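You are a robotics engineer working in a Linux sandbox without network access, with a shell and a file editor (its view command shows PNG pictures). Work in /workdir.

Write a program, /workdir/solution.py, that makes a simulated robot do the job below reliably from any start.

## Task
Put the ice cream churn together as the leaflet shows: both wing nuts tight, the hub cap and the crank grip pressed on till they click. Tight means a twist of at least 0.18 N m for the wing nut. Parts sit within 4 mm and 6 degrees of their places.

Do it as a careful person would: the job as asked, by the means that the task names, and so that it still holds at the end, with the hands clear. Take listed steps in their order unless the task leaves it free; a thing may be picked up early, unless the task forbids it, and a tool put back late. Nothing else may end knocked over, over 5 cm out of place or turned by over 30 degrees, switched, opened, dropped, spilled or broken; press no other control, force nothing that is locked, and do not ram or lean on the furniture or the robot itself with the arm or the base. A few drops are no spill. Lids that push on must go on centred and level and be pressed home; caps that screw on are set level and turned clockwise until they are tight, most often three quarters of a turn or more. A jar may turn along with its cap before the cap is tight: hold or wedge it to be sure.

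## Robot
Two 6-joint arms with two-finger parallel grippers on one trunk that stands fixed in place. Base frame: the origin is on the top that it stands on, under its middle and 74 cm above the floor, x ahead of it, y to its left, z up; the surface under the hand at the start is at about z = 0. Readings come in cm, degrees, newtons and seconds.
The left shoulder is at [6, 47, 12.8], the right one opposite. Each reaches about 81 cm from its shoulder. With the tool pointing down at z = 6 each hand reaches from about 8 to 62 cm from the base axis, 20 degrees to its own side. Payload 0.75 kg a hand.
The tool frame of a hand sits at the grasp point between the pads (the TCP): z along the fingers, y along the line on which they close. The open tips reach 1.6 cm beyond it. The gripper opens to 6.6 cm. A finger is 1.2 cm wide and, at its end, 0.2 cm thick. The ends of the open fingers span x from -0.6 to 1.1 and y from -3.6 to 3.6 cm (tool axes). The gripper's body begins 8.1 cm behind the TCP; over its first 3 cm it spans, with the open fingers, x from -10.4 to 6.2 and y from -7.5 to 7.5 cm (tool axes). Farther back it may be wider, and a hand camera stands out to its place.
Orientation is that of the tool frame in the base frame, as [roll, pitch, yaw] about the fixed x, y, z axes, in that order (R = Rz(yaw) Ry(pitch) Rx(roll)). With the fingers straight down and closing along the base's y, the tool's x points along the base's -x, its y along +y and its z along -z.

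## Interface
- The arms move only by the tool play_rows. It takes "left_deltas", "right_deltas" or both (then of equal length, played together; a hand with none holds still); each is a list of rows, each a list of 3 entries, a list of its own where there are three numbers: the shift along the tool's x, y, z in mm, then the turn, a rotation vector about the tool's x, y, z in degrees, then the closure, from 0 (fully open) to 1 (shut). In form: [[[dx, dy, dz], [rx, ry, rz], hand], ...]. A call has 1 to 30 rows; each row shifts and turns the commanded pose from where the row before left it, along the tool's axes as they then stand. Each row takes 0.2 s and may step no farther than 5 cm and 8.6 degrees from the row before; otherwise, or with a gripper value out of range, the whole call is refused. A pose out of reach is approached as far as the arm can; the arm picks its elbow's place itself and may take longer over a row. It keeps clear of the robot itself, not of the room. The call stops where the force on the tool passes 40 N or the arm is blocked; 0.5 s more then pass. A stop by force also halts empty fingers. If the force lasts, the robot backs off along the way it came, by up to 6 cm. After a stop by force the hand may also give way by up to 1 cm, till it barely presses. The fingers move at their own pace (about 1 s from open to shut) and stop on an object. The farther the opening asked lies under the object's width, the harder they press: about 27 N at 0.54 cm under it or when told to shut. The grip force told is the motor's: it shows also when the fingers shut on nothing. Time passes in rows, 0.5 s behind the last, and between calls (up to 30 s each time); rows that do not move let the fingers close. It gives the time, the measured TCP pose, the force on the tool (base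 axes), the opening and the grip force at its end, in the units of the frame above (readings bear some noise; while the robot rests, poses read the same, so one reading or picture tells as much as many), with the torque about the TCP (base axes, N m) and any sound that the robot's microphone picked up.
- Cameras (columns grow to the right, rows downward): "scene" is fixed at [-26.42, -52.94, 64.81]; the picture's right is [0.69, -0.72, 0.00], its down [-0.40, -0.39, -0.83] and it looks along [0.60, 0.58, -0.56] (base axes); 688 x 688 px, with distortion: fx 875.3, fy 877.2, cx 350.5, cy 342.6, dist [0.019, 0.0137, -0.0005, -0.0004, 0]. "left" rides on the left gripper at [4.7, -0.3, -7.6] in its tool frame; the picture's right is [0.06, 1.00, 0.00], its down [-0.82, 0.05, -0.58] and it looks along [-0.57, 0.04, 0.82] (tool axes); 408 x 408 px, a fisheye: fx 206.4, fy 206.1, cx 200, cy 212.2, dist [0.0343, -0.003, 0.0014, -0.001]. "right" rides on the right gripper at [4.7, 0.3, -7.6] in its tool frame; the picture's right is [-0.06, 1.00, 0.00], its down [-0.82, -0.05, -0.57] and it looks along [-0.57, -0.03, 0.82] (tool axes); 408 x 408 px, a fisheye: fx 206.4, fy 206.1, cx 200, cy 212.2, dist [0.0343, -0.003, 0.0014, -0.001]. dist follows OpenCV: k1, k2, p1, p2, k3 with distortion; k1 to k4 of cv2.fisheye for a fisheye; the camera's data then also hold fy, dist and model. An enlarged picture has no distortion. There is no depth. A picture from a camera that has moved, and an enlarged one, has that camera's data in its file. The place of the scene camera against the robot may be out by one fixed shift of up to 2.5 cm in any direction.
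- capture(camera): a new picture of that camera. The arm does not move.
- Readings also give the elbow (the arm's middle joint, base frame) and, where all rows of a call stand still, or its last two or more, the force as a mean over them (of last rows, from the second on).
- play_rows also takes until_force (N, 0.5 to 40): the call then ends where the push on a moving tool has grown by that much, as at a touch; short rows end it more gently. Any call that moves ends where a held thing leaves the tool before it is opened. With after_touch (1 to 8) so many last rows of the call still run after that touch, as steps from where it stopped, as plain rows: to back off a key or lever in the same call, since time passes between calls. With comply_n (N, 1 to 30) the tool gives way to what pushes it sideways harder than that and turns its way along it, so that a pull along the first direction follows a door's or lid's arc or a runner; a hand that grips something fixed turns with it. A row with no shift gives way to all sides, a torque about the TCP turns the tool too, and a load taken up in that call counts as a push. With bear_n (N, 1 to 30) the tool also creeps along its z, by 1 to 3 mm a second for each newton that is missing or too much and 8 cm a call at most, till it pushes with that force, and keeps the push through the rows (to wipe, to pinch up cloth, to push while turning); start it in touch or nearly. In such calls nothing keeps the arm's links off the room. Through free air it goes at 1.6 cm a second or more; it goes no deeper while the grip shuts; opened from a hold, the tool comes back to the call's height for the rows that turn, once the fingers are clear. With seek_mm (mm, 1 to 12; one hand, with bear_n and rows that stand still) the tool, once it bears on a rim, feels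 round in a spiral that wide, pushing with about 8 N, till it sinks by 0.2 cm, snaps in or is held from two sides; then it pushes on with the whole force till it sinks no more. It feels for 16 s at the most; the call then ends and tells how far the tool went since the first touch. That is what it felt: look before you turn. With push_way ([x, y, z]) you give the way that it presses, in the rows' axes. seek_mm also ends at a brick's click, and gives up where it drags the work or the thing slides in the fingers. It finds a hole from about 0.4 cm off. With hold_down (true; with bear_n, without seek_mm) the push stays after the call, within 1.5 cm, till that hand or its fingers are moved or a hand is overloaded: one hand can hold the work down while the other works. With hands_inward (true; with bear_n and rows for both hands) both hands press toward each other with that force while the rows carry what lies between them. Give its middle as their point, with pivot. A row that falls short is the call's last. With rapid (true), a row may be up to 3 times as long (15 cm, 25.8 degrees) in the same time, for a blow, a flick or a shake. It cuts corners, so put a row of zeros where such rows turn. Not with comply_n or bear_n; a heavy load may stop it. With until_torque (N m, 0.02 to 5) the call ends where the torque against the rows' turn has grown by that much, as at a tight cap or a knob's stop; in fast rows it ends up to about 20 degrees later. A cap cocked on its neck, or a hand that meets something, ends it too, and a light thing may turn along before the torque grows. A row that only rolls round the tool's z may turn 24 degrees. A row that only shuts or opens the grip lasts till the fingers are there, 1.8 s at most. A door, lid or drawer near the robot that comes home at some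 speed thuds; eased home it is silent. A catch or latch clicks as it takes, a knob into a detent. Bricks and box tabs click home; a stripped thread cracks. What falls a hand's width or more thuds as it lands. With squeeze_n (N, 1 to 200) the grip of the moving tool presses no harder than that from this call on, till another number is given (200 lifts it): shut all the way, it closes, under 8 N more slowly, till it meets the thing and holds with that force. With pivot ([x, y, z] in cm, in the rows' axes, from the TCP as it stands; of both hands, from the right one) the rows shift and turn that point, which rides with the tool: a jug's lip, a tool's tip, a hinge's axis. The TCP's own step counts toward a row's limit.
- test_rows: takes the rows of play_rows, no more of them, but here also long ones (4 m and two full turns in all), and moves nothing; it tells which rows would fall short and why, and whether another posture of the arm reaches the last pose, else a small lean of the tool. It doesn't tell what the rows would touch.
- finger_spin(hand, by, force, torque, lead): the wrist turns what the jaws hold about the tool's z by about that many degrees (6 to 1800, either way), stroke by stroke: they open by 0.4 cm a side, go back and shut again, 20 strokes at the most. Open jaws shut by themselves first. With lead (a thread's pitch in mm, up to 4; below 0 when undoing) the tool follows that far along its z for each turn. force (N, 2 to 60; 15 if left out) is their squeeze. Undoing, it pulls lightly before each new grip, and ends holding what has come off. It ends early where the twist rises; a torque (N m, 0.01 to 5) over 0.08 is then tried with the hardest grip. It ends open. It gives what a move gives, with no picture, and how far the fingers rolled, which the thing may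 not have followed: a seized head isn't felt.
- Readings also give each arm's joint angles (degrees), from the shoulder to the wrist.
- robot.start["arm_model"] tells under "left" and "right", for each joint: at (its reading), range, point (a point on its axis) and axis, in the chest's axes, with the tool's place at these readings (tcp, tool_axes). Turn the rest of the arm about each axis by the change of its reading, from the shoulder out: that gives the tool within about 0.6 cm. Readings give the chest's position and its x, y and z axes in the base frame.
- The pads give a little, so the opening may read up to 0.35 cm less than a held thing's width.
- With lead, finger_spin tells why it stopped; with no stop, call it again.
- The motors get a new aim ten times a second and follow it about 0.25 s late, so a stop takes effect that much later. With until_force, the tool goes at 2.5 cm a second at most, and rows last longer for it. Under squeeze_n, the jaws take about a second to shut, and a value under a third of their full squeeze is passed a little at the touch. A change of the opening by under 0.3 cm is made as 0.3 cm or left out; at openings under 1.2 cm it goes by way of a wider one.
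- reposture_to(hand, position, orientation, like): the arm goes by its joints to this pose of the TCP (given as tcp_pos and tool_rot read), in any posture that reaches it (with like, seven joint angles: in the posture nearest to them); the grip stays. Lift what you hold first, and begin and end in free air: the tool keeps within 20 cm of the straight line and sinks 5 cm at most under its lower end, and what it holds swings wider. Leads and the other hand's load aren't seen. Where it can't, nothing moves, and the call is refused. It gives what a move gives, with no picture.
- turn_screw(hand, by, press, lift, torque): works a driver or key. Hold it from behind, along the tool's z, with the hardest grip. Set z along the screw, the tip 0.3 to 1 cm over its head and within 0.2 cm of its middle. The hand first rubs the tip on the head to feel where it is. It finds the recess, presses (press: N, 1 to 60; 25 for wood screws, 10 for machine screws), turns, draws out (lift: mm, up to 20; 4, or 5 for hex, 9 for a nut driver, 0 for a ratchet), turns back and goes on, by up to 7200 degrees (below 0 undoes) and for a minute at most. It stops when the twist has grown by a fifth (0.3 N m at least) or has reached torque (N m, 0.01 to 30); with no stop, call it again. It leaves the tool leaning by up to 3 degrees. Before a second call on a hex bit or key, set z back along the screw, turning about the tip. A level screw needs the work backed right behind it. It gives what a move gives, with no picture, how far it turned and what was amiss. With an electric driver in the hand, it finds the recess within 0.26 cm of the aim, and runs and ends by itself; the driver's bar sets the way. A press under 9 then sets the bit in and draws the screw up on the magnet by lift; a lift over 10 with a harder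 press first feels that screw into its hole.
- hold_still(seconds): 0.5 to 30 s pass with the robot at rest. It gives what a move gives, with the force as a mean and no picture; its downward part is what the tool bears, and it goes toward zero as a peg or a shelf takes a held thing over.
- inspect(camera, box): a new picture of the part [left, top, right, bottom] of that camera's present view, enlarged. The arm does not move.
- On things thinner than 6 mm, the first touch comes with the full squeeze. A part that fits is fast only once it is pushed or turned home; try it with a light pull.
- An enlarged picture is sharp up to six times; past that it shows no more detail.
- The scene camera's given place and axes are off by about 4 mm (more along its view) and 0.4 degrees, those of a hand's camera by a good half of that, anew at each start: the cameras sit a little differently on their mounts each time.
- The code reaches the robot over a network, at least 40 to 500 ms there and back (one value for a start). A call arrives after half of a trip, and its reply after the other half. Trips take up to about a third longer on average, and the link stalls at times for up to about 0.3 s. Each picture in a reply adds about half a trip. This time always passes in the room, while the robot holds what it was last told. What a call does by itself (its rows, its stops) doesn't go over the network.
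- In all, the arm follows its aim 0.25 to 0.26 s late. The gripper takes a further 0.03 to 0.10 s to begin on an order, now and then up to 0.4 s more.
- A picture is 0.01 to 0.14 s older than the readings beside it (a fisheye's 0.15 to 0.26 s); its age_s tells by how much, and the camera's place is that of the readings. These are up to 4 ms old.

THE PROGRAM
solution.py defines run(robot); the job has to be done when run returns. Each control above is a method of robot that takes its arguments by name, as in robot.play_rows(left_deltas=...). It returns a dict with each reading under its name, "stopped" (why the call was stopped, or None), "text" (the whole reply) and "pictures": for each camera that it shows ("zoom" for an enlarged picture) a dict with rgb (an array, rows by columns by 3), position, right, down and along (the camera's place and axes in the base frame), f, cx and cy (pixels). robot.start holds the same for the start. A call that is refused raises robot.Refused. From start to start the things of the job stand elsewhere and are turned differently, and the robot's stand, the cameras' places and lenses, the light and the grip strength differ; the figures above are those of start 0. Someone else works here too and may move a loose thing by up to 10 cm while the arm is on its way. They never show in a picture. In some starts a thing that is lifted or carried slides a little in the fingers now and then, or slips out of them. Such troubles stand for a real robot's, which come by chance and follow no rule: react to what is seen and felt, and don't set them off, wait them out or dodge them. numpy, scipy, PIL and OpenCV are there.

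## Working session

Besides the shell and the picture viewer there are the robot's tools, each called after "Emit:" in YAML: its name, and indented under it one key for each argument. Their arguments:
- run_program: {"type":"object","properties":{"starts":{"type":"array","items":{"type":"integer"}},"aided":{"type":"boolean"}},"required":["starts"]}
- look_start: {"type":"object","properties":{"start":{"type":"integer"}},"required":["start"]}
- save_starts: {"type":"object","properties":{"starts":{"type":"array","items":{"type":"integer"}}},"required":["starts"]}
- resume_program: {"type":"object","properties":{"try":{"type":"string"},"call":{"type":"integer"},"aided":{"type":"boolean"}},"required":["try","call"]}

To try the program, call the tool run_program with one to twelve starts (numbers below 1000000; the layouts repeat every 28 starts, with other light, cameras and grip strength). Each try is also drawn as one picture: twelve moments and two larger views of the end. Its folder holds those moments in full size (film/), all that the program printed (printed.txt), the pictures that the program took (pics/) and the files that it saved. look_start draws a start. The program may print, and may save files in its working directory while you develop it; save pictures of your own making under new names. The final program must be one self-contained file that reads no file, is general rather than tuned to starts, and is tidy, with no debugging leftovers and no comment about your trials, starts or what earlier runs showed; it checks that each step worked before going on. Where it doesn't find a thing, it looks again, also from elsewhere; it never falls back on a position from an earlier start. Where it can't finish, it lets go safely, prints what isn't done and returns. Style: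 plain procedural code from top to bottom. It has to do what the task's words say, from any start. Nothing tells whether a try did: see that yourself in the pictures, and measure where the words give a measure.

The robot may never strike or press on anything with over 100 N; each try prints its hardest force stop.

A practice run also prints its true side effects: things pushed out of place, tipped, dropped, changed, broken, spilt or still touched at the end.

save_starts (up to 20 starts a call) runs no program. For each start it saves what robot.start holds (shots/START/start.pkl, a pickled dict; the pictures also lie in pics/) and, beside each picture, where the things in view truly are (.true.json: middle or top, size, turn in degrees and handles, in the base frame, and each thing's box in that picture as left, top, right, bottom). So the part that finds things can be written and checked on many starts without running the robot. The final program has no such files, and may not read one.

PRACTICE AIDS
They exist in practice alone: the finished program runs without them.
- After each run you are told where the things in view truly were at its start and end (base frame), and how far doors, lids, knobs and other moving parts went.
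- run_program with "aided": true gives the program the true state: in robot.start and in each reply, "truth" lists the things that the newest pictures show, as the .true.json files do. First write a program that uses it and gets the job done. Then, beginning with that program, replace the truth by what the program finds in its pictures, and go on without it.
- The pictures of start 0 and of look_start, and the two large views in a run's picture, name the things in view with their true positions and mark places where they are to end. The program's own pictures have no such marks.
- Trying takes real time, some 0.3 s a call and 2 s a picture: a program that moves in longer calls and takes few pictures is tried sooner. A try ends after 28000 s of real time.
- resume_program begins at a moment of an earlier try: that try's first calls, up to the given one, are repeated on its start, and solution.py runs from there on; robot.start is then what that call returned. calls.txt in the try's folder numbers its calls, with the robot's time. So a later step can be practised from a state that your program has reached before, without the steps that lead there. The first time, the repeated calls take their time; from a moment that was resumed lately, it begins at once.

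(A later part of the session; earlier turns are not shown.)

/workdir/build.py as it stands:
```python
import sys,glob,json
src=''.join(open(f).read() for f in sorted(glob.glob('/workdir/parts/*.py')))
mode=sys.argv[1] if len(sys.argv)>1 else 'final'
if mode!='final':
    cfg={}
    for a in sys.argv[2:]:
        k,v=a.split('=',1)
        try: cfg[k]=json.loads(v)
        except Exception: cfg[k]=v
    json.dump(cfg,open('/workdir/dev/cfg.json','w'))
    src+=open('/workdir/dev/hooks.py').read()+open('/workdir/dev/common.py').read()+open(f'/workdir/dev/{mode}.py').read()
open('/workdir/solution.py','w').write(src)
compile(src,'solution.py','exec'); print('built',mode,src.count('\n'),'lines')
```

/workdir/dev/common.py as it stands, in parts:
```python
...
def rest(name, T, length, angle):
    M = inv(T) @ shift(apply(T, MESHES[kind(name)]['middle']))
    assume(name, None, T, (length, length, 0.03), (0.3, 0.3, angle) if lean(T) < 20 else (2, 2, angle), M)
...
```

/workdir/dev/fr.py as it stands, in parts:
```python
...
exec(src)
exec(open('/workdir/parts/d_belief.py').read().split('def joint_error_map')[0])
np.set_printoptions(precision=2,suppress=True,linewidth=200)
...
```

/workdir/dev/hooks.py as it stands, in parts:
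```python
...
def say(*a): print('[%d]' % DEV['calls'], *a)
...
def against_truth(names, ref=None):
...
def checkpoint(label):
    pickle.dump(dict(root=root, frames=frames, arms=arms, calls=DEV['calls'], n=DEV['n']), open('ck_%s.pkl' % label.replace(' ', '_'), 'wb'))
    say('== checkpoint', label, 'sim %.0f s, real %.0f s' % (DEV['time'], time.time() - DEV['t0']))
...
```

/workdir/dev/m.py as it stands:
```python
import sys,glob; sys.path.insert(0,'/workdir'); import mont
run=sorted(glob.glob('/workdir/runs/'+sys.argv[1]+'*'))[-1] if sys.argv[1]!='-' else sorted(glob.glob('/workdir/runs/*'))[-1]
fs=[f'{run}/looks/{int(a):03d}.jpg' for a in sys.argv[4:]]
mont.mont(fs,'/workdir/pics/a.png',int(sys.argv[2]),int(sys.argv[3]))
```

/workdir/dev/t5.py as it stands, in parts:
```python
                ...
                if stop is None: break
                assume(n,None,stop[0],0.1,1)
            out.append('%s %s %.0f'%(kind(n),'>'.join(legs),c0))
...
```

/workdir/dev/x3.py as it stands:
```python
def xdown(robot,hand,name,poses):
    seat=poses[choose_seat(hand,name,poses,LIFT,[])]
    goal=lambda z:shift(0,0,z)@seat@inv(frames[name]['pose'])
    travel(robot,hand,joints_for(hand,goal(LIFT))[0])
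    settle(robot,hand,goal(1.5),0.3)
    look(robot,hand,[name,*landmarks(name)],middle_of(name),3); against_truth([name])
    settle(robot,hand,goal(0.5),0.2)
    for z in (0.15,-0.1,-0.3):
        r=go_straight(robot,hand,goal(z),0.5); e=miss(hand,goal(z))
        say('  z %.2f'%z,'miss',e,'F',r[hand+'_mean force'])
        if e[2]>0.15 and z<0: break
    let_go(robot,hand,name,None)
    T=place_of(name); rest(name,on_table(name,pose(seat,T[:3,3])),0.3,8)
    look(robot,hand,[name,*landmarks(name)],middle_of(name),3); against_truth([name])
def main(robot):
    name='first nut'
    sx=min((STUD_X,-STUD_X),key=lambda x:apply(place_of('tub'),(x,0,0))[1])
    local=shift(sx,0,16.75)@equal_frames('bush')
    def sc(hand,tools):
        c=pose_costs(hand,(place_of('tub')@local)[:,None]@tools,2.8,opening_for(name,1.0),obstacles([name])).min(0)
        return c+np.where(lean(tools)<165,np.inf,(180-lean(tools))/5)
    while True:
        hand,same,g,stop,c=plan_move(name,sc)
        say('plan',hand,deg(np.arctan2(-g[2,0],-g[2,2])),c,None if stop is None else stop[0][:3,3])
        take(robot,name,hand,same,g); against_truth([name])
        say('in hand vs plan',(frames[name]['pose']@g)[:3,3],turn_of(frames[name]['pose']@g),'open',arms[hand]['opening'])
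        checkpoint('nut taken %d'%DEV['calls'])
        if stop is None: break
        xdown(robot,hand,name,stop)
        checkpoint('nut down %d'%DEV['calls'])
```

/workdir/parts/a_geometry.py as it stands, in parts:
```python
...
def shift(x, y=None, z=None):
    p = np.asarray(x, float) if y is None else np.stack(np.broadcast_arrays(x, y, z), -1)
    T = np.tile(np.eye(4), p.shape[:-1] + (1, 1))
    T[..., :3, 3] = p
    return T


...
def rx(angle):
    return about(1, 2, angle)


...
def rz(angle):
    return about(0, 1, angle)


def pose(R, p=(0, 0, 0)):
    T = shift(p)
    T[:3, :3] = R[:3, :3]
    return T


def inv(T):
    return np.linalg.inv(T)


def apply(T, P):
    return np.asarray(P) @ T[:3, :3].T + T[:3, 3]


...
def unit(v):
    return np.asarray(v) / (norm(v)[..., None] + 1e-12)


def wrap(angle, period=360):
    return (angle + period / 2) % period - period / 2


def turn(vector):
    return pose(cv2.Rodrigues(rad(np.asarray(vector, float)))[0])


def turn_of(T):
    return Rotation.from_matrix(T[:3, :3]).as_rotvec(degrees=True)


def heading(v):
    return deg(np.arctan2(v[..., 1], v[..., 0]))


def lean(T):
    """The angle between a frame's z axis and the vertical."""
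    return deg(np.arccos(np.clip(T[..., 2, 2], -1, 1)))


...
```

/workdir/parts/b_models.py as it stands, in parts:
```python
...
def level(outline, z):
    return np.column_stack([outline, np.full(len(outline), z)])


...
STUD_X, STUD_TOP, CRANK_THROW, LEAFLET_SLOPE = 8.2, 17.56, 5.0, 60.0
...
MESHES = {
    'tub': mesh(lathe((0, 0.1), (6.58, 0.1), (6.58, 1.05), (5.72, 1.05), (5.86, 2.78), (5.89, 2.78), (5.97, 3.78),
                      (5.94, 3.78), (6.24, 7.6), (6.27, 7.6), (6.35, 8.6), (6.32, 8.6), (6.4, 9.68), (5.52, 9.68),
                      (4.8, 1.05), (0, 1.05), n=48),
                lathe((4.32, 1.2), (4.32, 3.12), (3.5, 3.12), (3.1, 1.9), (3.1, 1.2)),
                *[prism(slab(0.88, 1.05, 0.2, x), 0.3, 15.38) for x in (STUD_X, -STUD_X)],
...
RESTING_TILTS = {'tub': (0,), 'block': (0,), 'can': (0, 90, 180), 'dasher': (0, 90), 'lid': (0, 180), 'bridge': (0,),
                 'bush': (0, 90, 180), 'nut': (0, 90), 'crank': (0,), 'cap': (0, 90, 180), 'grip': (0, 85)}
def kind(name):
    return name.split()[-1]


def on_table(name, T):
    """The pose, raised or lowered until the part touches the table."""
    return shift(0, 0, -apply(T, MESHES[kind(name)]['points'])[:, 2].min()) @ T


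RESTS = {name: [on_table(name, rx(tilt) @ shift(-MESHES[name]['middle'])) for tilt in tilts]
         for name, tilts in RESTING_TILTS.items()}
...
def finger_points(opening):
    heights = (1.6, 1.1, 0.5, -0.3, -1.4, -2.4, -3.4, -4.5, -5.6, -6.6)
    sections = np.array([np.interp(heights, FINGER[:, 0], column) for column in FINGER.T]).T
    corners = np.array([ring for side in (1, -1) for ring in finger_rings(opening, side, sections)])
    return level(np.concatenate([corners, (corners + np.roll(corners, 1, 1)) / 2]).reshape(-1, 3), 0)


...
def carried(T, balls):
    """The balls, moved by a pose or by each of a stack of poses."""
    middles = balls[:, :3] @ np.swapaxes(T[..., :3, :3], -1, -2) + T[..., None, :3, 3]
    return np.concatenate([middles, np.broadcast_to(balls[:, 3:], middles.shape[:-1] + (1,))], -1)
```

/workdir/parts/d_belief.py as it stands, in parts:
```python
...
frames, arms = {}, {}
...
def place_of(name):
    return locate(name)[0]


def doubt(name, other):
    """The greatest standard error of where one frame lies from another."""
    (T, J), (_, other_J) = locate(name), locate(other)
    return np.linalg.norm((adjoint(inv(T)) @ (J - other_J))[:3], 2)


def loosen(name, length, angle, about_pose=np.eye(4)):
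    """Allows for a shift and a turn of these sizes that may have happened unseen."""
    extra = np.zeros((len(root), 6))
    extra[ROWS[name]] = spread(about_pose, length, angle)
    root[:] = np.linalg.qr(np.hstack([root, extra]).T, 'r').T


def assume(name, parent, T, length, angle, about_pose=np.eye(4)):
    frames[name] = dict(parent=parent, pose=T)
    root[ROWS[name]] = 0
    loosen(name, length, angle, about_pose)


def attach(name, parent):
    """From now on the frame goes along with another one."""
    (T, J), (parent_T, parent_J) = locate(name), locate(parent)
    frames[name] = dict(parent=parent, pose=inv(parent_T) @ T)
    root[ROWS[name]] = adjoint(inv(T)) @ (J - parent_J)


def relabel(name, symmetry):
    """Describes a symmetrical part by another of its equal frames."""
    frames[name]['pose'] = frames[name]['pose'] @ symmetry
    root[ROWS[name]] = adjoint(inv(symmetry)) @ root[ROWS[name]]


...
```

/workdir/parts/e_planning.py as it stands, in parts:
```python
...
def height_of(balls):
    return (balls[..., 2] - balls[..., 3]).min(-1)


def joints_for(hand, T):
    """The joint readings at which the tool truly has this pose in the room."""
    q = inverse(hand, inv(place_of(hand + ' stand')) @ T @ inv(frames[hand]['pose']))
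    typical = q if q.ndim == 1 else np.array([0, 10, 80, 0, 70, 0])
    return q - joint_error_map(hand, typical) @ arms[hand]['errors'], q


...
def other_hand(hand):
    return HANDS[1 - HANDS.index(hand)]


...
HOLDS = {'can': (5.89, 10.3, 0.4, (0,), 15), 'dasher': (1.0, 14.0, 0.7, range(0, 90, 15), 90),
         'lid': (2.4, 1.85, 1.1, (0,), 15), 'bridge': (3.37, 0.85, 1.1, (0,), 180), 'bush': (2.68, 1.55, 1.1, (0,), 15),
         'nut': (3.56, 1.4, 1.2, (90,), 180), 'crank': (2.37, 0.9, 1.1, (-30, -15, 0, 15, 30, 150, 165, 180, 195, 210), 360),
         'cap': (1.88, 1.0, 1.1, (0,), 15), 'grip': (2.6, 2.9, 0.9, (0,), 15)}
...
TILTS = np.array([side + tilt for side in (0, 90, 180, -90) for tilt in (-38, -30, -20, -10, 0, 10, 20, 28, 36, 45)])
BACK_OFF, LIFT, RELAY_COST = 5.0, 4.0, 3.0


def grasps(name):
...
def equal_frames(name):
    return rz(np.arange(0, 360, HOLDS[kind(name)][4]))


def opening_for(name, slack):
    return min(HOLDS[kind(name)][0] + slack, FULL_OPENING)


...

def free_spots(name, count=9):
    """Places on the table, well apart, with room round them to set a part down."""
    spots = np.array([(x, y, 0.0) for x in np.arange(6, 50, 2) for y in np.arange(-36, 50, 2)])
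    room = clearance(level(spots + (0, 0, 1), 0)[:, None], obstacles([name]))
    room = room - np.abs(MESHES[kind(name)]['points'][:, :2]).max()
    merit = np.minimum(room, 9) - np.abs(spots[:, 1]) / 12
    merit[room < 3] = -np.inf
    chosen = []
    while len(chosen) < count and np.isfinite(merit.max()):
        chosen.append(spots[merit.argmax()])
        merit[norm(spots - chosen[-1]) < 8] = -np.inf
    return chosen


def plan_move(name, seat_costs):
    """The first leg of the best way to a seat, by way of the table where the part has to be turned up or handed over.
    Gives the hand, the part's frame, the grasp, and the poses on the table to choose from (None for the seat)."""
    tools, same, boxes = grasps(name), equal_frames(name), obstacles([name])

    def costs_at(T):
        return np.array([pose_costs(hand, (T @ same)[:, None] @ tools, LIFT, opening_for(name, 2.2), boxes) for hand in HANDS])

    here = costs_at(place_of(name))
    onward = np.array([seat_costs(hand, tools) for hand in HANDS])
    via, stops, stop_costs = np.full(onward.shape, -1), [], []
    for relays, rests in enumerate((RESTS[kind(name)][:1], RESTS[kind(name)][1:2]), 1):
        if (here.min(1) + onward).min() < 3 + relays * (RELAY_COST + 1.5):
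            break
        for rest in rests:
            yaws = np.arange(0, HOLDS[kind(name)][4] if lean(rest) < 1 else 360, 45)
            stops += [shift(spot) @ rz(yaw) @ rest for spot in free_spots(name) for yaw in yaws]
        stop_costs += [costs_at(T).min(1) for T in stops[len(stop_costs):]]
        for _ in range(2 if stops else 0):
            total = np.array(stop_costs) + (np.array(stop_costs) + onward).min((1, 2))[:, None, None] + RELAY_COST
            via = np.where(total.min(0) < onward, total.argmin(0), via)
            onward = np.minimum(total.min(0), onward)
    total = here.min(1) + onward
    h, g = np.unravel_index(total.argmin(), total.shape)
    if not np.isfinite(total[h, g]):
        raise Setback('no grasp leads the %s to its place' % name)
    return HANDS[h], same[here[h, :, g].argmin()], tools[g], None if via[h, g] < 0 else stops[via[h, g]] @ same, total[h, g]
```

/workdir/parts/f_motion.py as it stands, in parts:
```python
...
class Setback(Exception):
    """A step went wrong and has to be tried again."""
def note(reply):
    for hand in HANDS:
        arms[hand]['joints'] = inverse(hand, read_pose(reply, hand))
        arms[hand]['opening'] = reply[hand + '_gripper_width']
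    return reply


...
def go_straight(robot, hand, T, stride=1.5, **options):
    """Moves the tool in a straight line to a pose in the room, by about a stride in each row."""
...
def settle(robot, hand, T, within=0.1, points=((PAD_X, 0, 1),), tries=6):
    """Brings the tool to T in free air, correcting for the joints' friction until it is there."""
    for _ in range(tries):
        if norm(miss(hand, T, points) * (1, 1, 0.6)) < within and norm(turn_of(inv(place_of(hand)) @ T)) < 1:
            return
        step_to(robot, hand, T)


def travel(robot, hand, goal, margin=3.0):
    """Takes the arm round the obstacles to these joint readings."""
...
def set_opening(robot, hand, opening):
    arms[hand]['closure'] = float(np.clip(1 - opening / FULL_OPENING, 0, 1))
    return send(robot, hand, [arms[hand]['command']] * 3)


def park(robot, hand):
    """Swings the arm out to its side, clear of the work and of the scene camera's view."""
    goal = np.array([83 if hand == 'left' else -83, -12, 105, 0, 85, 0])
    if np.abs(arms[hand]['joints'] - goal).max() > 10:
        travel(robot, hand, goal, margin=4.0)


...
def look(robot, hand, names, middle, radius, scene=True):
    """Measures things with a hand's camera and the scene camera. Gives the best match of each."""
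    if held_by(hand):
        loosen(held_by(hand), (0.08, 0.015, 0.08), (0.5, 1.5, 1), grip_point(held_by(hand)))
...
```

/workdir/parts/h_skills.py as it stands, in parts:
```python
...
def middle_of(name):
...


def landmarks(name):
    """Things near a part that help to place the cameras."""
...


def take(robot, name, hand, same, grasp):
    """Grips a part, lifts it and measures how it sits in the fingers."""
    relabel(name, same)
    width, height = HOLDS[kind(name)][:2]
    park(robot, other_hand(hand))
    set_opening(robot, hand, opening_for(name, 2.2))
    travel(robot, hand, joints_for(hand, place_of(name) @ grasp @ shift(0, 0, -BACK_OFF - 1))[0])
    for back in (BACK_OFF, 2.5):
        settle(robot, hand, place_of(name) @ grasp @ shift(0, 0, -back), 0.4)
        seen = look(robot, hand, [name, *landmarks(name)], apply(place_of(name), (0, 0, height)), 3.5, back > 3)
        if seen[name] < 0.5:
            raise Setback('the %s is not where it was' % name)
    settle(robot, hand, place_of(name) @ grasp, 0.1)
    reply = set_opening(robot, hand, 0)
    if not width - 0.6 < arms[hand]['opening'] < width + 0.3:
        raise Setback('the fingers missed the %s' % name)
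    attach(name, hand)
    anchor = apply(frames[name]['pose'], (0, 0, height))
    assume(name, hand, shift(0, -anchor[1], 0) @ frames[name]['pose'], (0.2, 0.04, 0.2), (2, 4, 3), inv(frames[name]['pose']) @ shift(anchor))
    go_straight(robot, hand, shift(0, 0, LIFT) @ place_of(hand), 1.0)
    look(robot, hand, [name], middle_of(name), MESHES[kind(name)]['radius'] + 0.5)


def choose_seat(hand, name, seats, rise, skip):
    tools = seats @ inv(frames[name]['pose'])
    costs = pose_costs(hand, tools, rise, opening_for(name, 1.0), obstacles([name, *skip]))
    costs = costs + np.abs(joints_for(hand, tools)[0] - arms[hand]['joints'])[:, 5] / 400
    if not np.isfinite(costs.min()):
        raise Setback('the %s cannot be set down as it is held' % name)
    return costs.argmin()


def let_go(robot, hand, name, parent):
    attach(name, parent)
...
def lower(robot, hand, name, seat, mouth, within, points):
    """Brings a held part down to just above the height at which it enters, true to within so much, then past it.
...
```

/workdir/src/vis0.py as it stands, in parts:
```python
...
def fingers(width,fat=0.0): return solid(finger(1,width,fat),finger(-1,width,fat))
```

View /workdir/pics/a.png

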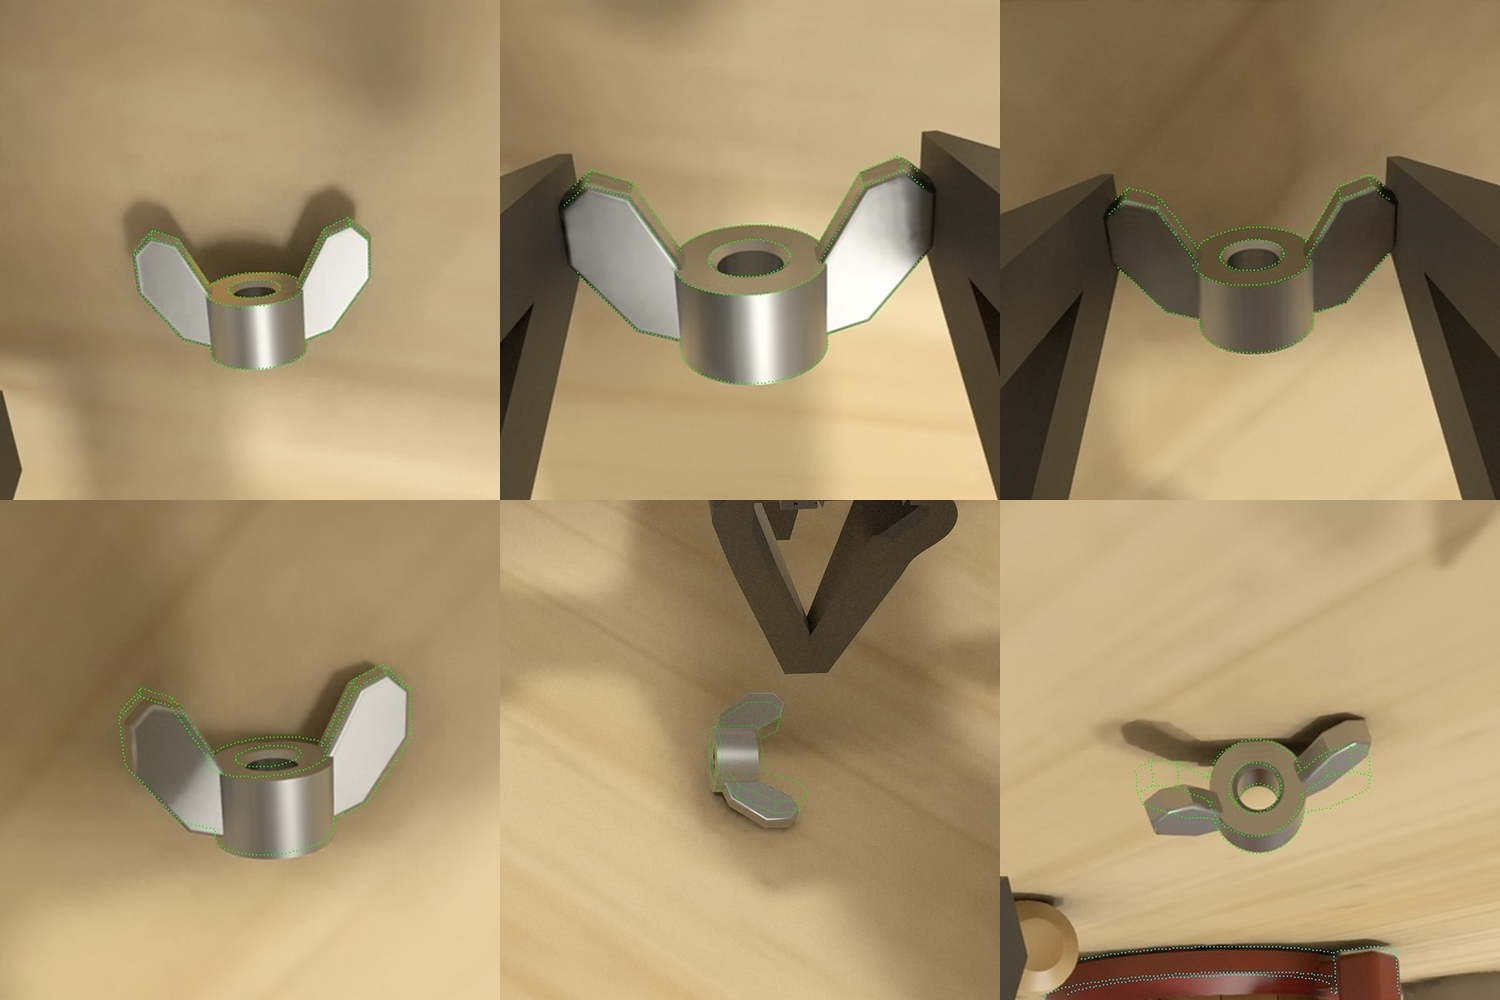

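```bash
cd /workdir; python - <<'E'
s=open('parts/e_planning.py').read()
s=s.replace('''def opening_for(name, slack):''','''def levelled(name):
    """A part's pose; if it lies on its side, rolled back about its axis until its x axis is level."""
    T = place_of(name)
    return T @ rz(wrap(-heading(T[2]) + 90, 180)) if abs(T[2, 2]) < 0.5 else T


def opening_for(name, slack):''')
s=s.replace("here = costs_at(place_of(name))","here = costs_at(levelled(name))")
s=s.replace('''    for relays, rests in enumerate((RESTS[kind(name)][:1], RESTS[kind(name)][1:2]), 1):
''','''    upright, *others = RESTS[kind(name)]
    leaning = [on_table(name, rx(DROP_LEAN) @ upright)] if kind(name) in SQUAT and lean(place_of(name)) > 45 else []
    for relays, rests in enumerate(([upright], leaning + others[:1]), 1):
''')
s=s.replace('''            total = np.array(stop_costs) + (np.array(stop_costs) + onward).min((1, 2))[:, None, None] + RELAY_COST
''','''            total = np.array(puts) + (np.array(takes) + onward).min((1, 2))[:, None, None] + RELAY_COST
''')
s=s.replace('''        stop_costs += [costs_at(T).min(1) for T in stops[len(stop_costs):]]
''','''        for T in stops[len(puts):]:
            puts.append(costs_at(T).min(1))
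            takes.append(costs_at(settled(name, T)).min(1) + 0.5 if 1 < lean(T) < 45 else puts[-1] + lean(T) / 45)
''').replace("via, stops, stop_costs = np.full(onward.shape, -1), [], []","via, stops, puts, takes = np.full(onward.shape, -1), [], [], []")
s=s.replace("BACK_OFF, LIFT, RELAY_COST = 5.0, 4.0, 3.0","BACK_OFF, LIFT, RELAY_COST = 5.0, 4.0, 3.0\n# Squat parts right themselves when they are let go at a slant.\nSQUAT, DROP_LEAN = ('nut', 'bush', 'cap'), 20")
s=s.replace('''def free_spots(''','''def settled(name, T):
    """The pose in which a part comes to rest when it is let go on the table."""
    up = T[2, :3]
    tilt = min(RESTING_TILTS[kind(name)], key=lambda tilt: abs(tilt - lean(T)))
    return on_table(name, T @ turn(unit(np.cross((0, 0, 1), up)) * (lean(T) - tilt)))


def free_spots(''')
open('parts/e_planning.py','w').write(s)

s=open('parts/d_belief.py').read()
s=s.replace('''def attach(name, parent):''','''def assume_resting(name, T, length, angle):
    """The thing rests on the table at about this pose; on its side it may have rolled."""
    middle = MESHES[kind(name)]['middle']
    assume(name, None, T, (length, length, 0.03), (0.3, 0.3, angle), inv(T) @ shift(apply(T, middle)))
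    if abs(T[2, 2]) < 0.5:
        loosen(name, 0, (1.5, 1.5, 12 if kind(name) == 'nut' else 0))


def attach(name, parent):''')
open('parts/d_belief.py','w').write(s)

s=open('parts/h_skills.py').read()
a=s.index('def take('); b=s.index('def choose_seat')
s=s[:a]+'''def take(robot, name, hand, same, grasp):
    """Grips a part, lifts it and measures how it sits in the fingers."""
    def tool(back):
        T = levelled(name) @ grasp
        lowest = height_of(carried(T, finger_points(width)))
        deeper = (lowest - 0.08) / -T[2, 2] if lowest < 0.08 or (kind(name) == 'nut' and lean(place_of(name)) > 45) else 0
        return T @ shift(0, 0, deeper - back)

    relabel(name, same)
    width, height = HOLDS[kind(name)][:2]
    park(robot, other_hand(hand))
    set_opening(robot, hand, opening_for(name, 2.2))
    travel(robot, hand, joints_for(hand, tool(BACK_OFF + 1))[0])
    for back in (BACK_OFF, 2.5):
        settle(robot, hand, tool(back), 0.4)
        seen = look(robot, hand, [name, *landmarks(name)], apply(place_of(name), (0, 0, height)), 3.5, back > 3)
        if seen[name] < 0.5:
            raise Setback('the %s is not where it was' % name)
    settle(robot, hand, tool(0.6), 0.12)
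    settle(robot, hand, tool(0), 0.12, tries=2)
    reply = set_opening(robot, hand, 0)
    if not width - 0.6 < arms[hand]['opening'] < width + 0.3:
        raise Setback('the fingers missed the %s' % name)
    attach(name, hand)
    anchor = apply(frames[name]['pose'], (0, 0, height))
    assume(name, hand, shift(0, -anchor[1], 0) @ frames[name]['pose'], (0.2, 0.04, 0.2), (2, 4, 3), inv(frames[name]['pose']) @ shift(anchor))
    if kind(name) == 'nut':
        loosen(name, 0, (0, 0, 10))
    go_straight(robot, hand, shift(0, 0, LIFT) @ place_of(hand), 1.0)
    look(robot, hand, [name], middle_of(name), MESHES[kind(name)]['radius'] + 0.5)


'''+s[b:]
open('parts/h_skills.py','w').write(s)
s=open('dev/x3.py').read()
s=s.replace("T=place_of(name); rest(name,on_table(name,pose(seat,T[:3,3])),0.3,8)","assume_resting(name,settled(name,place_of(name)),0.4,10)")
s=s.replace("    name='first nut'\n","    name='first nut'\n    if lean(place_of(name))>45: assume_resting(name,place_of(name),0.3,5)\n")
open('dev/x3.py','w').write(s)
s=open('dev/t5.py').read()
s=s.replace("assume(n,None,stop[0],0.1,1)","assume(n,None,settled(n,stop[0]),0.1,1)")
open('dev/t5.py','w').write(s)
E
python - <<'E'
exec(open('/workdir/dev/lib.py').read())
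for T in (rz(30)@rx(20),rz(100)@rx(-20)@rz(40),rz(10)@rx(80)): print(lean(settled('nut',T)))
E
python build.py x3 resume=/workdir/runs/019_start0/ck_nut_down_320.pkl; timeout 500 python dev/t5.py 0 2 3 5 6 8 15 17 18
```

```text
0.0
0.0
89.99999999998985
built x3 1351 lines
0 15s can l10 1 | dasher l10 1 | lid l10 2 | bridge r10 1 | bush r20 3 | nut r-90>r-38>r0 13 | nut r52>l0 9 | crank l10 2 | cap r20 3 | grip r80>r52 9
2 8s can l10 1 | dasher l10 1 | lid l0 3 | bridge l28 2 | bush l0 3 | nut l-38>l0 8 | nut l-80>r52>l0 13 | crank l10 3 | cap l10 2 | grip l52 3
3 14s can l10 1 | dasher l20 1 | lid l10 3 | bridge l28 2 | bush l10 3 | nut r70>r0 9 | SECOND NUT FAIL | crank r20 4 | cap r20 3 | grip r-70>r52 9
5 12s can l10>r10 4 | dasher r20 1 | lid r36 3 | bridge r0 1 | bush r20 4 | nut r52>r0 10 | nut r70>r0 8 | crank r10 2 | cap r0 3 | grip l110>l52 11
6 12s can l10 1 | dasher l20 1 | lid l10 2 | bridge r36 3 | bush l0 3 | nut l-38>l0 9 | nut r100>l-54>l0 14 | crank r20 3 | cap r20 3 | grip r-54 4
8 14s can l20 2 | dasher r28 1 | lid r20 2 | bridge r10 1 | bush l28 4 | nut r-80>r-38>r0 13 | nut r70>l0 10 | crank r10 3 | cap r28 4 | grip l90>l52 8
15 10s can l10 1 | dasher l20 1 | lid l10 2 | bridge r20 2 | bush l10 3 | nut l-70>r-45>r0 17 | nut r-38>l0 10 | crank l10 3 | cap r20 3 | grip r-38 4
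17 14s can l10 1 | dasher l20 1 | lid l10 2 | bridge r10 1 | bush l10 3 | nut l-38>r10 11 | nut r142>l-45>l0 19 | crank r28 4 | cap r10 3 | grip l135>l52 13
18 13s can l10 1 | dasher l20 1 | lid l0 2 | bridge r20 2 | bush l0 3 | nut r110>r70>l0 14 | nut r52>l0 9 | crank r10 3 | cap r10 3 | grip r100>r52 9
```

Emit:
resume_program:
  try: "019_start0"
  call: 320
  aided: true

```text
start 0: the program ran to its end; ended at 338 s after 6 calls; force stops 0; side effects: none; picture: runs/020_start0/film.png
truly, at the start (base frame, cm): churn tub middle [18.2, 3.6, 8.8], turned -101.0 degrees; freezer can middle [18.9, 22.7, 5.8], turned 106.0 degrees; dasher middle [21.3, 32.6, 9.0], turned 75.0 degrees; can lid middle [32.7, 47.0, 1.2], turned 127.0 degrees; churn bridge middle [30.9, -17.5, 0.6], turned -90.0 degrees; brass bush middle [42.4, -5.4, 1.1], turned 62.0 degrees; churn crank middle [34.3, 7.0, 1.4], turned -81.0 degrees; wing nut middle [10.4, -13.3, 0.8], turned 101.0 degrees; wing nut middle [29.9, -31.1, 0.8], turned -150.0 degrees; hub cap middle [46.0, -20.8, 0.9], turned 79.0 degrees; crank grip middle [30.8, -3.4, 1.2], turned 109.0 degrees; dasher block middle [36.8, 29.5, 1.2], turned -90.0 degrees; ice cream churn leaflet middle [56.8, 7.0, 13.3], turned -93.0 degrees; pump collar middle [32.8, -49.0, 1.7], turned -90.0 degrees
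truly, at the end (base frame, cm): churn tub middle [18.2, 3.6, 8.8], turned -101.0 degrees; freezer can middle [18.2, 3.5, 7.6], turned 93.0 degrees; dasher middle [18.2, 3.5, 11.2], turned 78.0 degrees; can lid middle [18.2, 3.4, 13.9], turned 49.0 degrees; churn bridge middle [18.2, 3.5, 16.2], turned -101.0 degrees; brass bush middle [18.2, 3.5, 17.0], turned 94.0 degrees; churn crank middle [34.3, 7.0, 1.4], turned -81.0 degrees; wing nut middle [33.9, -16.1, 0.7], turned 44.0 degrees; wing nut middle [29.9, -31.1, 0.8], turned -150.0 degrees; hub cap middle [46.0, -20.8, 0.9], turned 79.0 degrees; crank grip middle [30.8, -3.4, 1.2], turned 109.0 degrees; ice cream churn leaflet middle [56.8, 7.0, 13.3], turned -93.0 degrees
```

```bash
cd /workdir; cat $(ls -d runs/* | tail -1)/log.txt
```

```text
[320] plan right -37.99999999999999 8.021754599001964 [ 14. -24.   0.]
[326]   pic 1 right camera f206 tub 0.76 bridge 0.78 first nut 0.67
[326]   pic 2 right camera f735 tub 0.49 first nut 0.70
[326]   pic 3 scene f5242 first nut 0.73
Traceback (most recent call last):
  File "solution.py", line 1317, in run
    main(robot)
    ~~~~^^^^^^^
  File "solution.py", line 1346, in main
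    take(robot,name,hand,same,g); against_truth([name])
    ~~~~^^^^^^^^^^^^^^^^^^^^^^^^
  File "solution.py", line 1162, in take
    settle(robot, hand, tool(back), 0.4)
    ~~~~~~^^^^^^^^^^^^^^^^^^^^^^^^^^^^^^
  File "solution.py", line 1044, in settle
    step_to(robot, hand, T)
    ~~~~~~~^^^^^^^^^^^^^^^^
  File "solution.py", line 1031, in step_to
    reply = go_straight(robot, hand, T, stride)
  File "solution.py", line 1018, in go_straight
    raise Setback('the %s arm does not reach there' % hand)
<run_path>.Setback: the right arm does not reach there
[326] == checkpoint end sim 338 s, real 29 s
```

```bash
cd /workdir; sed -i 's/wrap(-heading(T\[2\]) + 90, 180)/wrap(heading(T[2]) + 90, 180)/' parts/e_planning.py; python build.py x3 resume=/workdir/runs/019_start0/ck_nut_down_320.pkl
```

```text
built x3 1351 lines
```

Emit:
resume_program:
  try: "019_start0"
  call: 320
  aided: true

```text
start 0: the program ran to its end; ended at 385 s after 48 calls; force stops 0; side effects: ch nut0 is still touched; picture: runs/021_start0/film.png
truly, at the start (base frame, cm): churn tub middle [18.2, 3.6, 8.8], turned -101.0 degrees; freezer can middle [18.9, 22.7, 5.8], turned 106.0 degrees; dasher middle [21.3, 32.6, 9.0], turned 75.0 degrees; can lid middle [32.7, 47.0, 1.2], turned 127.0 degrees; churn bridge middle [30.9, -17.5, 0.6], turned -90.0 degrees; brass bush middle [42.4, -5.4, 1.1], turned 62.0 degrees; churn crank middle [34.3, 7.0, 1.4], turned -81.0 degrees; wing nut middle [10.4, -13.3, 0.8], turned 101.0 degrees; wing nut middle [29.9, -31.1, 0.8], turned -150.0 degrees; hub cap middle [46.0, -20.8, 0.9], turned 79.0 degrees; crank grip middle [30.8, -3.4, 1.2], turned 109.0 degrees; dasher block middle [36.8, 29.5, 1.2], turned -90.0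 degrees; ice cream churn leaflet middle [56.8, 7.0, 13.3], turned -93.0 degrees; pump collar middle [32.8, -49.0, 1.7], turned -90.0 degrees
truly, at the end (base frame, cm): churn tub middle [18.2, 3.6, 8.8], turned -101.0 degrees; freezer can middle [18.2, 3.5, 7.6], turned 93.0 degrees; dasher middle [18.2, 3.5, 11.2], turned 78.0 degrees; can lid middle [18.2, 3.4, 13.9], turned 49.0 degrees; churn bridge middle [18.2, 3.5, 16.2], turned -101.0 degrees; brass bush middle [18.2, 3.5, 17.0], turned 94.0 degrees; churn crank middle [34.3, 7.0, 1.4], turned -81.0 degrees; wing nut middle [14.1, -24.1, 5.0], turned -44.0 degrees; wing nut middle [29.9, -31.1, 0.8], turned -150.0 degrees; hub cap middle [46.0, -20.8, 0.9], turned 79.0 degrees; crank grip middle [30.8, -3.4, 1.2], turned 109.0 degrees
```

```bash
cd /workdir; cat $(ls -d runs/* | tail -1)/log.txt
```

```text
[320] plan right -37.99999999999999 8.018691740817655 [ 14. -24.   0.]
[326]   pic 1 right camera f206 tub 0.75 bridge 0.77 first nut 0.67
[326]   pic 2 right camera f736 tub 0.49 first nut 0.70
[326]   pic 3 scene f5242 first nut 0.74
[329]   pic 4 right camera f206 tub 0.76 bridge 0.81 first nut 0.67
[329]   pic 5 right camera f627 tub 0.55 first nut 0.70
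[338]   pic 6 right camera f206 first nut 0.67
[338]   pic 7 right camera f808 first nut 0.68
[338]   pic 8 scene f5249 first nut 0.71
[338]    truth first nut [33.9, -16.0, 4.7] yaw 44.0 tilt 90 | belief-truth [ 0.04 -0.04  0.05] yaw 45 tilt 89.5
[338] in hand vs plan [-0.04  0.3   0.11] [  9.98   0.18 -14.43] open 3.4
[338] == checkpoint nut taken 338 sim 350 s, real 18 s
[343]   pic 9 right camera f206 first nut 0.74
[343]   pic 10 right camera f645 first nut 0.71
[343]   pic 11 scene f5268 first nut 0.69
[343]    truth first nut [13.9, -23.9, 2.8] yaw -45.0 tilt 1 | belief-truth [-0.03 -0.08 -0.05] yaw -45 tilt 0.4
[345]   z 0.15 miss [-0.05 -0.05 -0.02] F [0.3, 0.88, 1.33]
[346]   z -0.10 miss [-0.05 -0.09  0.06] F [-2.47, -3.8, 8.25]
[347]   z -0.30 miss [-0.05 -0.09  0.24] F [0.13, -0.96, 13.51]
[352]   pic 12 right camera f206 first nut 0.65
[352]   pic 13 right camera f876 first nut 0.68
[352]   pic 14 scene f5245 first nut 0.66
[352]    truth first nut [14.0, -24.0, 1.0] yaw -44.0 tilt 0 | belief-truth [-0.03 -0.06 -0.  ] yaw -44 tilt 0.0
[352] == checkpoint nut down 352 sim 368 s, real 35 s
[352] plan right 7.016709298534876e-15 1.3561765118305638 None
[358]   pic 15 right camera f206 tub 0.67 bridge 0.81 block 0.82 first nut 0.65 crank 0.68
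[358]   pic 16 right camera f745 first nut 0.54
[358]   pic 17 scene f5108 first nut 0.63
[361]   pic 18 right camera f206 tub 0.68 block 0.82 crank 0.67 first nut 0.64
[361]   pic 19 right camera f624 first nut 0.52
[368]   pic 20 right camera f206 first nut 0.67
[368]   pic 21 right camera f787 first nut 0.57
[368]   pic 22 scene f5242 first nut 0.65
[368]    truth first nut [14.1, -24.1, 5.0] yaw -44.0 tilt 0 | belief-truth [-0.04 -0.07  0.03] yaw -44 tilt 0.5
[368] in hand vs plan [ 0.02 -0.   -0.13] [-0.17 -0.57  0.07] open 3.5
[368] == checkpoint nut taken 368 sim 384 s, real 51 s
[368] == checkpoint end sim 384 s, real 51 s
```

```bash
cd /workdir; ls runs | tail -3; ls runs/021_start0; cat parts/h_skills.py | head -60
```

```text
019_start0
020_start0
021_start0
calls.txt
ck_end.pkl
ck_nut_down_352.pkl
ck_nut_taken_338.pkl
ck_nut_taken_368.pkl
film
film.png
log.txt
looks
pics
printed.txt
solution.py


# ---------------------------------------------------------------- taking and setting down

def middle_of(name):
    return apply(place_of(name), MESHES[kind(name)]['middle'])


def landmarks(name):
    """Things near a part that help to place the cameras."""
    return [other for other in ('tub', 'block', 'bridge', 'crank')
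            if other in frames and other != name and frames[other]['parent'] not in HANDS]


def take(robot, name, hand, same, grasp):
    """Grips a part, lifts it and measures how it sits in the fingers."""
    def tool(back):
        T = levelled(name) @ grasp
        lowest = height_of(carried(T, finger_points(width)))
        deeper = (lowest - 0.08) / -T[2, 2] if lowest < 0.08 or (kind(name) == 'nut' and lean(place_of(name)) > 45) else 0
        return T @ shift(0, 0, deeper - back)

    relabel(name, same)
    width, height = HOLDS[kind(name)][:2]
    park(robot, other_hand(hand))
    set_opening(robot, hand, opening_for(name, 2.2))
    travel(robot, hand, joints_for(hand, tool(BACK_OFF + 1))[0])
    for back in (BACK_OFF, 2.5):
        settle(robot, hand, tool(back), 0.4)
        seen = look(robot, hand, [name, *landmarks(name)], apply(place_of(name), (0, 0, height)), 3.5, back > 3)
        if seen[name] < 0.5:
            raise Setback('the %s is not where it was' % name)
    settle(robot, hand, tool(0.6), 0.12)
    settle(robot, hand, tool(0), 0.12, tries=2)
    reply = set_opening(robot, hand, 0)
    if not width - 0.6 < arms[hand]['opening'] < width + 0.3:
        raise Setback('the fingers missed the %s' % name)
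    attach(name, hand)
    anchor = apply(frames[name]['pose'], (0, 0, height))
    assume(name, hand, shift(0, -anchor[1], 0) @ frames[name]['pose'], (0.2, 0.04, 0.2), (2, 4, 3), inv(frames[name]['pose']) @ shift(anchor))
    if kind(name) == 'nut':
        loosen(name, 0, (0, 0, 10))
    go_straight(robot, hand, shift(0, 0, LIFT) @ place_of(hand), 1.0)
    look(robot, hand, [name], middle_of(name), MESHES[kind(name)]['radius'] + 0.5)


def choose_seat(hand, name, seats, rise, skip):
    tools = seats @ inv(frames[name]['pose'])
    costs = pose_costs(hand, tools, rise, opening_for(name, 1.0), obstacles([name, *skip]))
    costs = costs + np.abs(joints_for(hand, tools)[0] - arms[hand]['joints'])[:, 5] / 400
    if not np.isfinite(costs.min()):
        raise Setback('the %s cannot be set down as it is held' % name)
    return costs.argmin()


def let_go(robot, hand, name, parent):
    attach(name, parent)
    loosen(name, 0.15, 1.5)
    set_opening(robot, hand, opening_for(name, 1.2))
    go_straight(robot, hand, place_of(hand) @ shift(0, 0, -BACK_OFF), 1.0)
```

```bash
cd /workdir; cat > dev/x4.py <<'E'
def tr(robot,hand,name='first nut'):
    robot.capture(camera=hand); against_truth([name],'tub')
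def main(robot):
    name,hand='first nut','right'
    sx=min((STUD_X,-STUD_X),key=lambda x:apply(place_of('tub'),(x,0,0))[1])
    local=shift(sx,0,16.75)@equal_frames('bush')
    k=choose_seat(hand,name,place_of('tub')@local,2.8,[])
    goal=lambda z:shift(0,0,z)@place_of('tub')@local[k]@inv(frames[name]['pose'])
    travel(robot,hand,joints_for(hand,goal(2.8))[0])
    mouth=STUD_TOP-16.75
    for z in (mouth+1.0,mouth+1.0):
        settle(robot,hand,goal(z),0.2)
        look(robot,hand,['tub','bridge','bush',name],apply(place_of('tub')@local[k],(0,0,mouth)),3)
        say('rel',(inv(place_of('tub')@local[k])@place_of(name))[:3,3],turn_of(inv(place_of('tub')@local[k])@place_of(name)),'doubt',doubt(name,'tub'))
    checkpoint('above')
    say('in:',lower(robot,hand,name,place_of('tub')@local[k],mouth,0.05,((0,0,0),)))
    tr(robot,hand)
    look(robot,hand,['tub','bridge','bush',name],middle_of(name),3)
    say('rel',(inv(place_of('tub')@local[k])@place_of(name))[:3,3],arms[hand]['joints'])
    checkpoint('on')
    attach(name,'tub'); loosen(name,0.15,3)
    set_opening(robot,hand,4.6); tr(robot,hand)
    checkpoint('released')
    for i in range(4):
        r=note(robot.finger_spin(hand=hand,by=360,force=15,torque=0.05,lead=1.0)); say(r['text']); tr(robot,hand)
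E
python build.py x4 resume=/workdir/runs/021_start0/ck_end.pkl
```

```text
built x4 1345 lines
```

Emit:
resume_program:
  try: "021_start0"
  call: 368
  aided: true

```text
start 0: the program ran to its end; ended at 587 s after 33 calls; force stops 0; side effects: none; picture: runs/022_start0/film.png
truly, at the start (base frame, cm): churn tub middle [18.2, 3.6, 8.8], turned -101.0 degrees; freezer can middle [18.9, 22.7, 5.8], turned 106.0 degrees; dasher middle [21.3, 32.6, 9.0], turned 75.0 degrees; can lid middle [32.7, 47.0, 1.2], turned 127.0 degrees; churn bridge middle [30.9, -17.5, 0.6], turned -90.0 degrees; brass bush middle [42.4, -5.4, 1.1], turned 62.0 degrees; churn crank middle [34.3, 7.0, 1.4], turned -81.0 degrees; wing nut middle [10.4, -13.3, 0.8], turned 101.0 degrees; wing nut middle [29.9, -31.1, 0.8], turned -150.0 degrees; hub cap middle [46.0, -20.8, 0.9], turned 79.0 degrees; crank grip middle [30.8, -3.4, 1.2], turned 109.0 degrees; dasher block middle [36.8, 29.5, 1.2], turned -90.0 degrees; ice cream churn leaflet middle [56.8, 7.0, 13.3], turned -93.0 degrees; pump collar middle [32.8, -49.0, 1.7], turned -90.0 degrees
truly, at the end (base frame, cm): churn tub middle [18.2, 3.6, 8.8], turned -101.0 degrees; freezer can middle [18.2, 3.6, 7.6], turned 93.0 degrees; dasher middle [18.2, 3.6, 11.2], turned 78.0 degrees; can lid middle [18.2, 3.5, 13.9], turned 50.0 degrees; churn bridge middle [18.2, 3.6, 16.2], turned -102.0 degrees; brass bush middle [18.2, 3.6, 17.0], turned 93.0 degrees; churn crank middle [34.3, 7.0, 1.4], turned -81.0 degrees; wing nut middle [16.6, -4.5, 18.2], turned -73.0 degrees; wing nut middle [29.9, -31.1, 0.8], turned -150.0 degrees; hub cap middle [46.0, -20.8, 0.9], turned 79.0 degrees; crank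 grip middle [30.8, -3.4, 1.2], turned 109.0 degrees; ice cream churn leaflet middle [56.8, 7.0, 13.3], turned -93.0 degrees; dasher block middle [36.8, 29.5, 1.2], turned -90.0 degrees
```

```bash
cd /workdir; grep -v '^left_\|^chest' $(ls -d runs/* | tail -1)/log.txt
```

```text
[373]   pic 1 right camera f206 bridge 0.77 tub 0.69 first nut 0.73 bush 0.74
[373]   pic 2 right camera f735 tub 0.65 bridge 0.72 first nut 0.67
[373]   pic 3 scene f5238 tub 0.63 bridge 0.74 bush 0.79 first nut 0.71
[373] rel [0.13 0.13 1.77] [-0.56  0.1  -0.15] doubt 0.030967506304036697
[376]   pic 4 right camera f206 tub 0.70 bridge 0.75 bush 0.74 first nut 0.73
[376]   pic 5 right camera f717 tub 0.67 bridge 0.72 first nut 0.68
[376]   pic 6 scene f5238 tub 0.62 bridge 0.75 first nut 0.71 bush 0.77
[376] rel [0.12 0.11 1.78] [-0.62  0.17 -0.09] doubt 0.028773255816833442
[376] == checkpoint above sim 390 s, real 46 s
[377]    approach 0.9 [-0.01 -0.01  0.08]
[378]    approach 0.6 [ 0.06  0.01 -0.07]
[379]    approach 0.35 [ 0.08  0.01 -0.01]
[380]    approach 0.2 [-0.05 -0.08 -0.17]
[382]    approach 0.9 [0.01 0.17 0.18]
[383]    approach 0.6 [-0.    0.08 -0.02]
[384]    approach 0.35 [ 0.01  0.05 -0.04]
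[385]    approach 0.2 [ 0.01  0.02 -0.02]
[386]    enter 0.15 [-0.    0.01  0.28] [0.1, 1.0, 1.7]
[387]    enter 0.6 [-0.03 -0.02  0.37] [-0.35, 0.5, 9.56]
[387] in: False
[388]    truth first nut [16.6, -4.5, 18.4] yaw -11.0 tilt 0 | belief-truth [ 0.01  0.05 -0.06] yaw -11 tilt 0.1
[391]   pic 7 right camera f206 bridge 0.76 tub 0.70 bush 0.75 first nut 0.74
[391]   pic 8 right camera f621 tub 0.66 bridge 0.72 first nut 0.70
[391]   pic 9 scene f5238 tub 0.65 bridge 0.76 bush 0.80 first nut 0.73
[391] rel [-0.01  0.    0.57] [76.31 28.31 61.54 -2.25 91.14 -1.26]
[391] == checkpoint on sim 407 s, real 67 s
[393]    truth first nut [16.6, -4.5, 18.4] yaw -11.0 tilt 0 | belief-truth [ 0.03  0.06 -0.06] yaw -11 tilt 0.3
[393] == checkpoint released sim 410 s, real 71 s
[394] finger_spin stopped: the grip shut on nothing ['fingers rolled: 331.0', 'strokes: 4', 'stopped: the grip shut on nothing'] {}
[394] time_s: 494.2
right_tcp_pos: [17.29, -4.57, 18.53]
right_tool_rot: [176.9, -1.3, 16.8]
right_ft_force: [-1.3, -2.4, 0.2]
right_mean force: [-0.76, -2.46, 0.06]
right_torque: [0.06, -0.01, 0.0]
right_gripper_width: 1.5
right_grasp_force: 13.2
right_joint angles: [76.3, 17.3, 0.0, 74.9, -2.8, 89.7, -120.4]
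right_elbow: [9.51, -32.79, 39.67]
fingers rolled: 331.0
strokes: 4
stopped: the grip shut on nothing
[395]    truth first nut [16.6, -4.5, 18.3] yaw 19.0 tilt 0 | belief-truth [0.03 0.06 0.04] yaw -11 tilt 0.3
[396] finger_spin stopped: None ['fingers rolled: 360.0', 'strokes: 4'] {}
[396] time_s: 548.1
right_tcp_pos: [17.11, -4.67, 18.48]
right_tool_rot: [178.4, -2.6, -15.6]
right_ft_force: [1.0, 2.9, 2.1]
right_mean force: [0.37, 2.98, 1.23]
right_torque: [0.01, 0.06, 0.03]
right_gripper_width: 6.56
right_grasp_force: 0.3
right_joint angles: [76.5, 16.8, 0.0, 75.9, -2.6, 89.0, -87.9]
right_elbow: [9.39, -33.0, 39.81]
fingers rolled: 360.0
strokes: 4
[397]    truth first nut [16.6, -4.5, 18.2] yaw 80.0 tilt 0 | belief-truth [0.03 0.06 0.14] yaw -11 tilt 0.3
[398] finger_spin stopped: the twist at the wrist rose to the torque asked for ['fingers rolled: 108.0', 'strokes: 3', 'stopped: the twist at the wrist rose to the torque asked for'] {}
[398] time_s: 574.0
right_tcp_pos: [17.09, -4.59, 18.27]
right_tool_rot: [-177.6, -1.9, -102.5]
right_ft_force: [0.5, 0.8, 0.2]
right_mean force: [0.2, 0.75, 0.35]
right_torque: [-0.1, -0.04, -0.02]
right_gripper_width: 4.96
right_grasp_force: 0.1
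right_joint angles: [76.4, 17.2, 0.0, 75.7, -2.5, 89.1, -1.1]
right_elbow: [9.39, -32.89, 39.72]
fingers rolled: 108.0
strokes: 3
stopped: the twist at the wrist rose to the torque asked for
[399]    truth first nut [16.6, -4.5, 18.2] yaw -73.0 tilt 0 | belief-truth [0.03 0.06 0.14] yaw -11 tilt 0.3
[400] finger_spin stopped: the twist at the wrist rose to the torque asked for ['fingers rolled: 0.0', 'strokes: 2', 'stopped: the twist at the wrist rose to the torque asked for'] {}
[400] time_s: 587.2
right_tcp_pos: [17.05, -4.56, 18.29]
right_tool_rot: [-177.3, -1.9, -103.1]
right_ft_force: [-0.2, -0.2, -0.4]
right_mean force: [-0.12, -0.17, 0.1]
right_torque: [0.0, 0.02, 0.02]
right_gripper_width: 5.17
right_grasp_force: 0.2
right_joint angles: [76.6, 17.2, 0.0, 75.6, -2.7, 89.1, -0.2]
right_elbow: [9.41, -32.81, 39.69]
fingers rolled: 0.0
strokes: 2
stopped: the twist at the wrist rose to the torque asked for
[401]    truth first nut [16.6, -4.5, 18.2] yaw -73.0 tilt 0 | belief-truth [0.03 0.06 0.14] yaw -11 tilt 0.3
[401] == checkpoint end sim 587 s, real 289 s
```

```bash
cd /workdir; python dev/m.py 022 3 500 5 6 8 9; ls runs/022_start0/film; cat runs/022_start0/printed.txt | tail; tail -12 runs/022_start0/calls.txt | cut -c1-200
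```

```text
00_331s.png
01_348s.png
02_348s.png
03_368s.png
04_388s.png
05_410s.png
06_410s.png
07_494s.png
08_548s.png
09_587s.png
10_587s.png
11_587s.png
390 407.3 s inspect
391 407.5 s inspect
392 409.9 s play_rows
393 410.0 s capture
394 494.2 s finger_spin
395 494.4 s capture
396 548.1 s finger_spin
397 548.2 s capture
398 574.0 s finger_spin
399 574.1 s capture
400 587.2 s finger_spin
401 587.3 s capture
```

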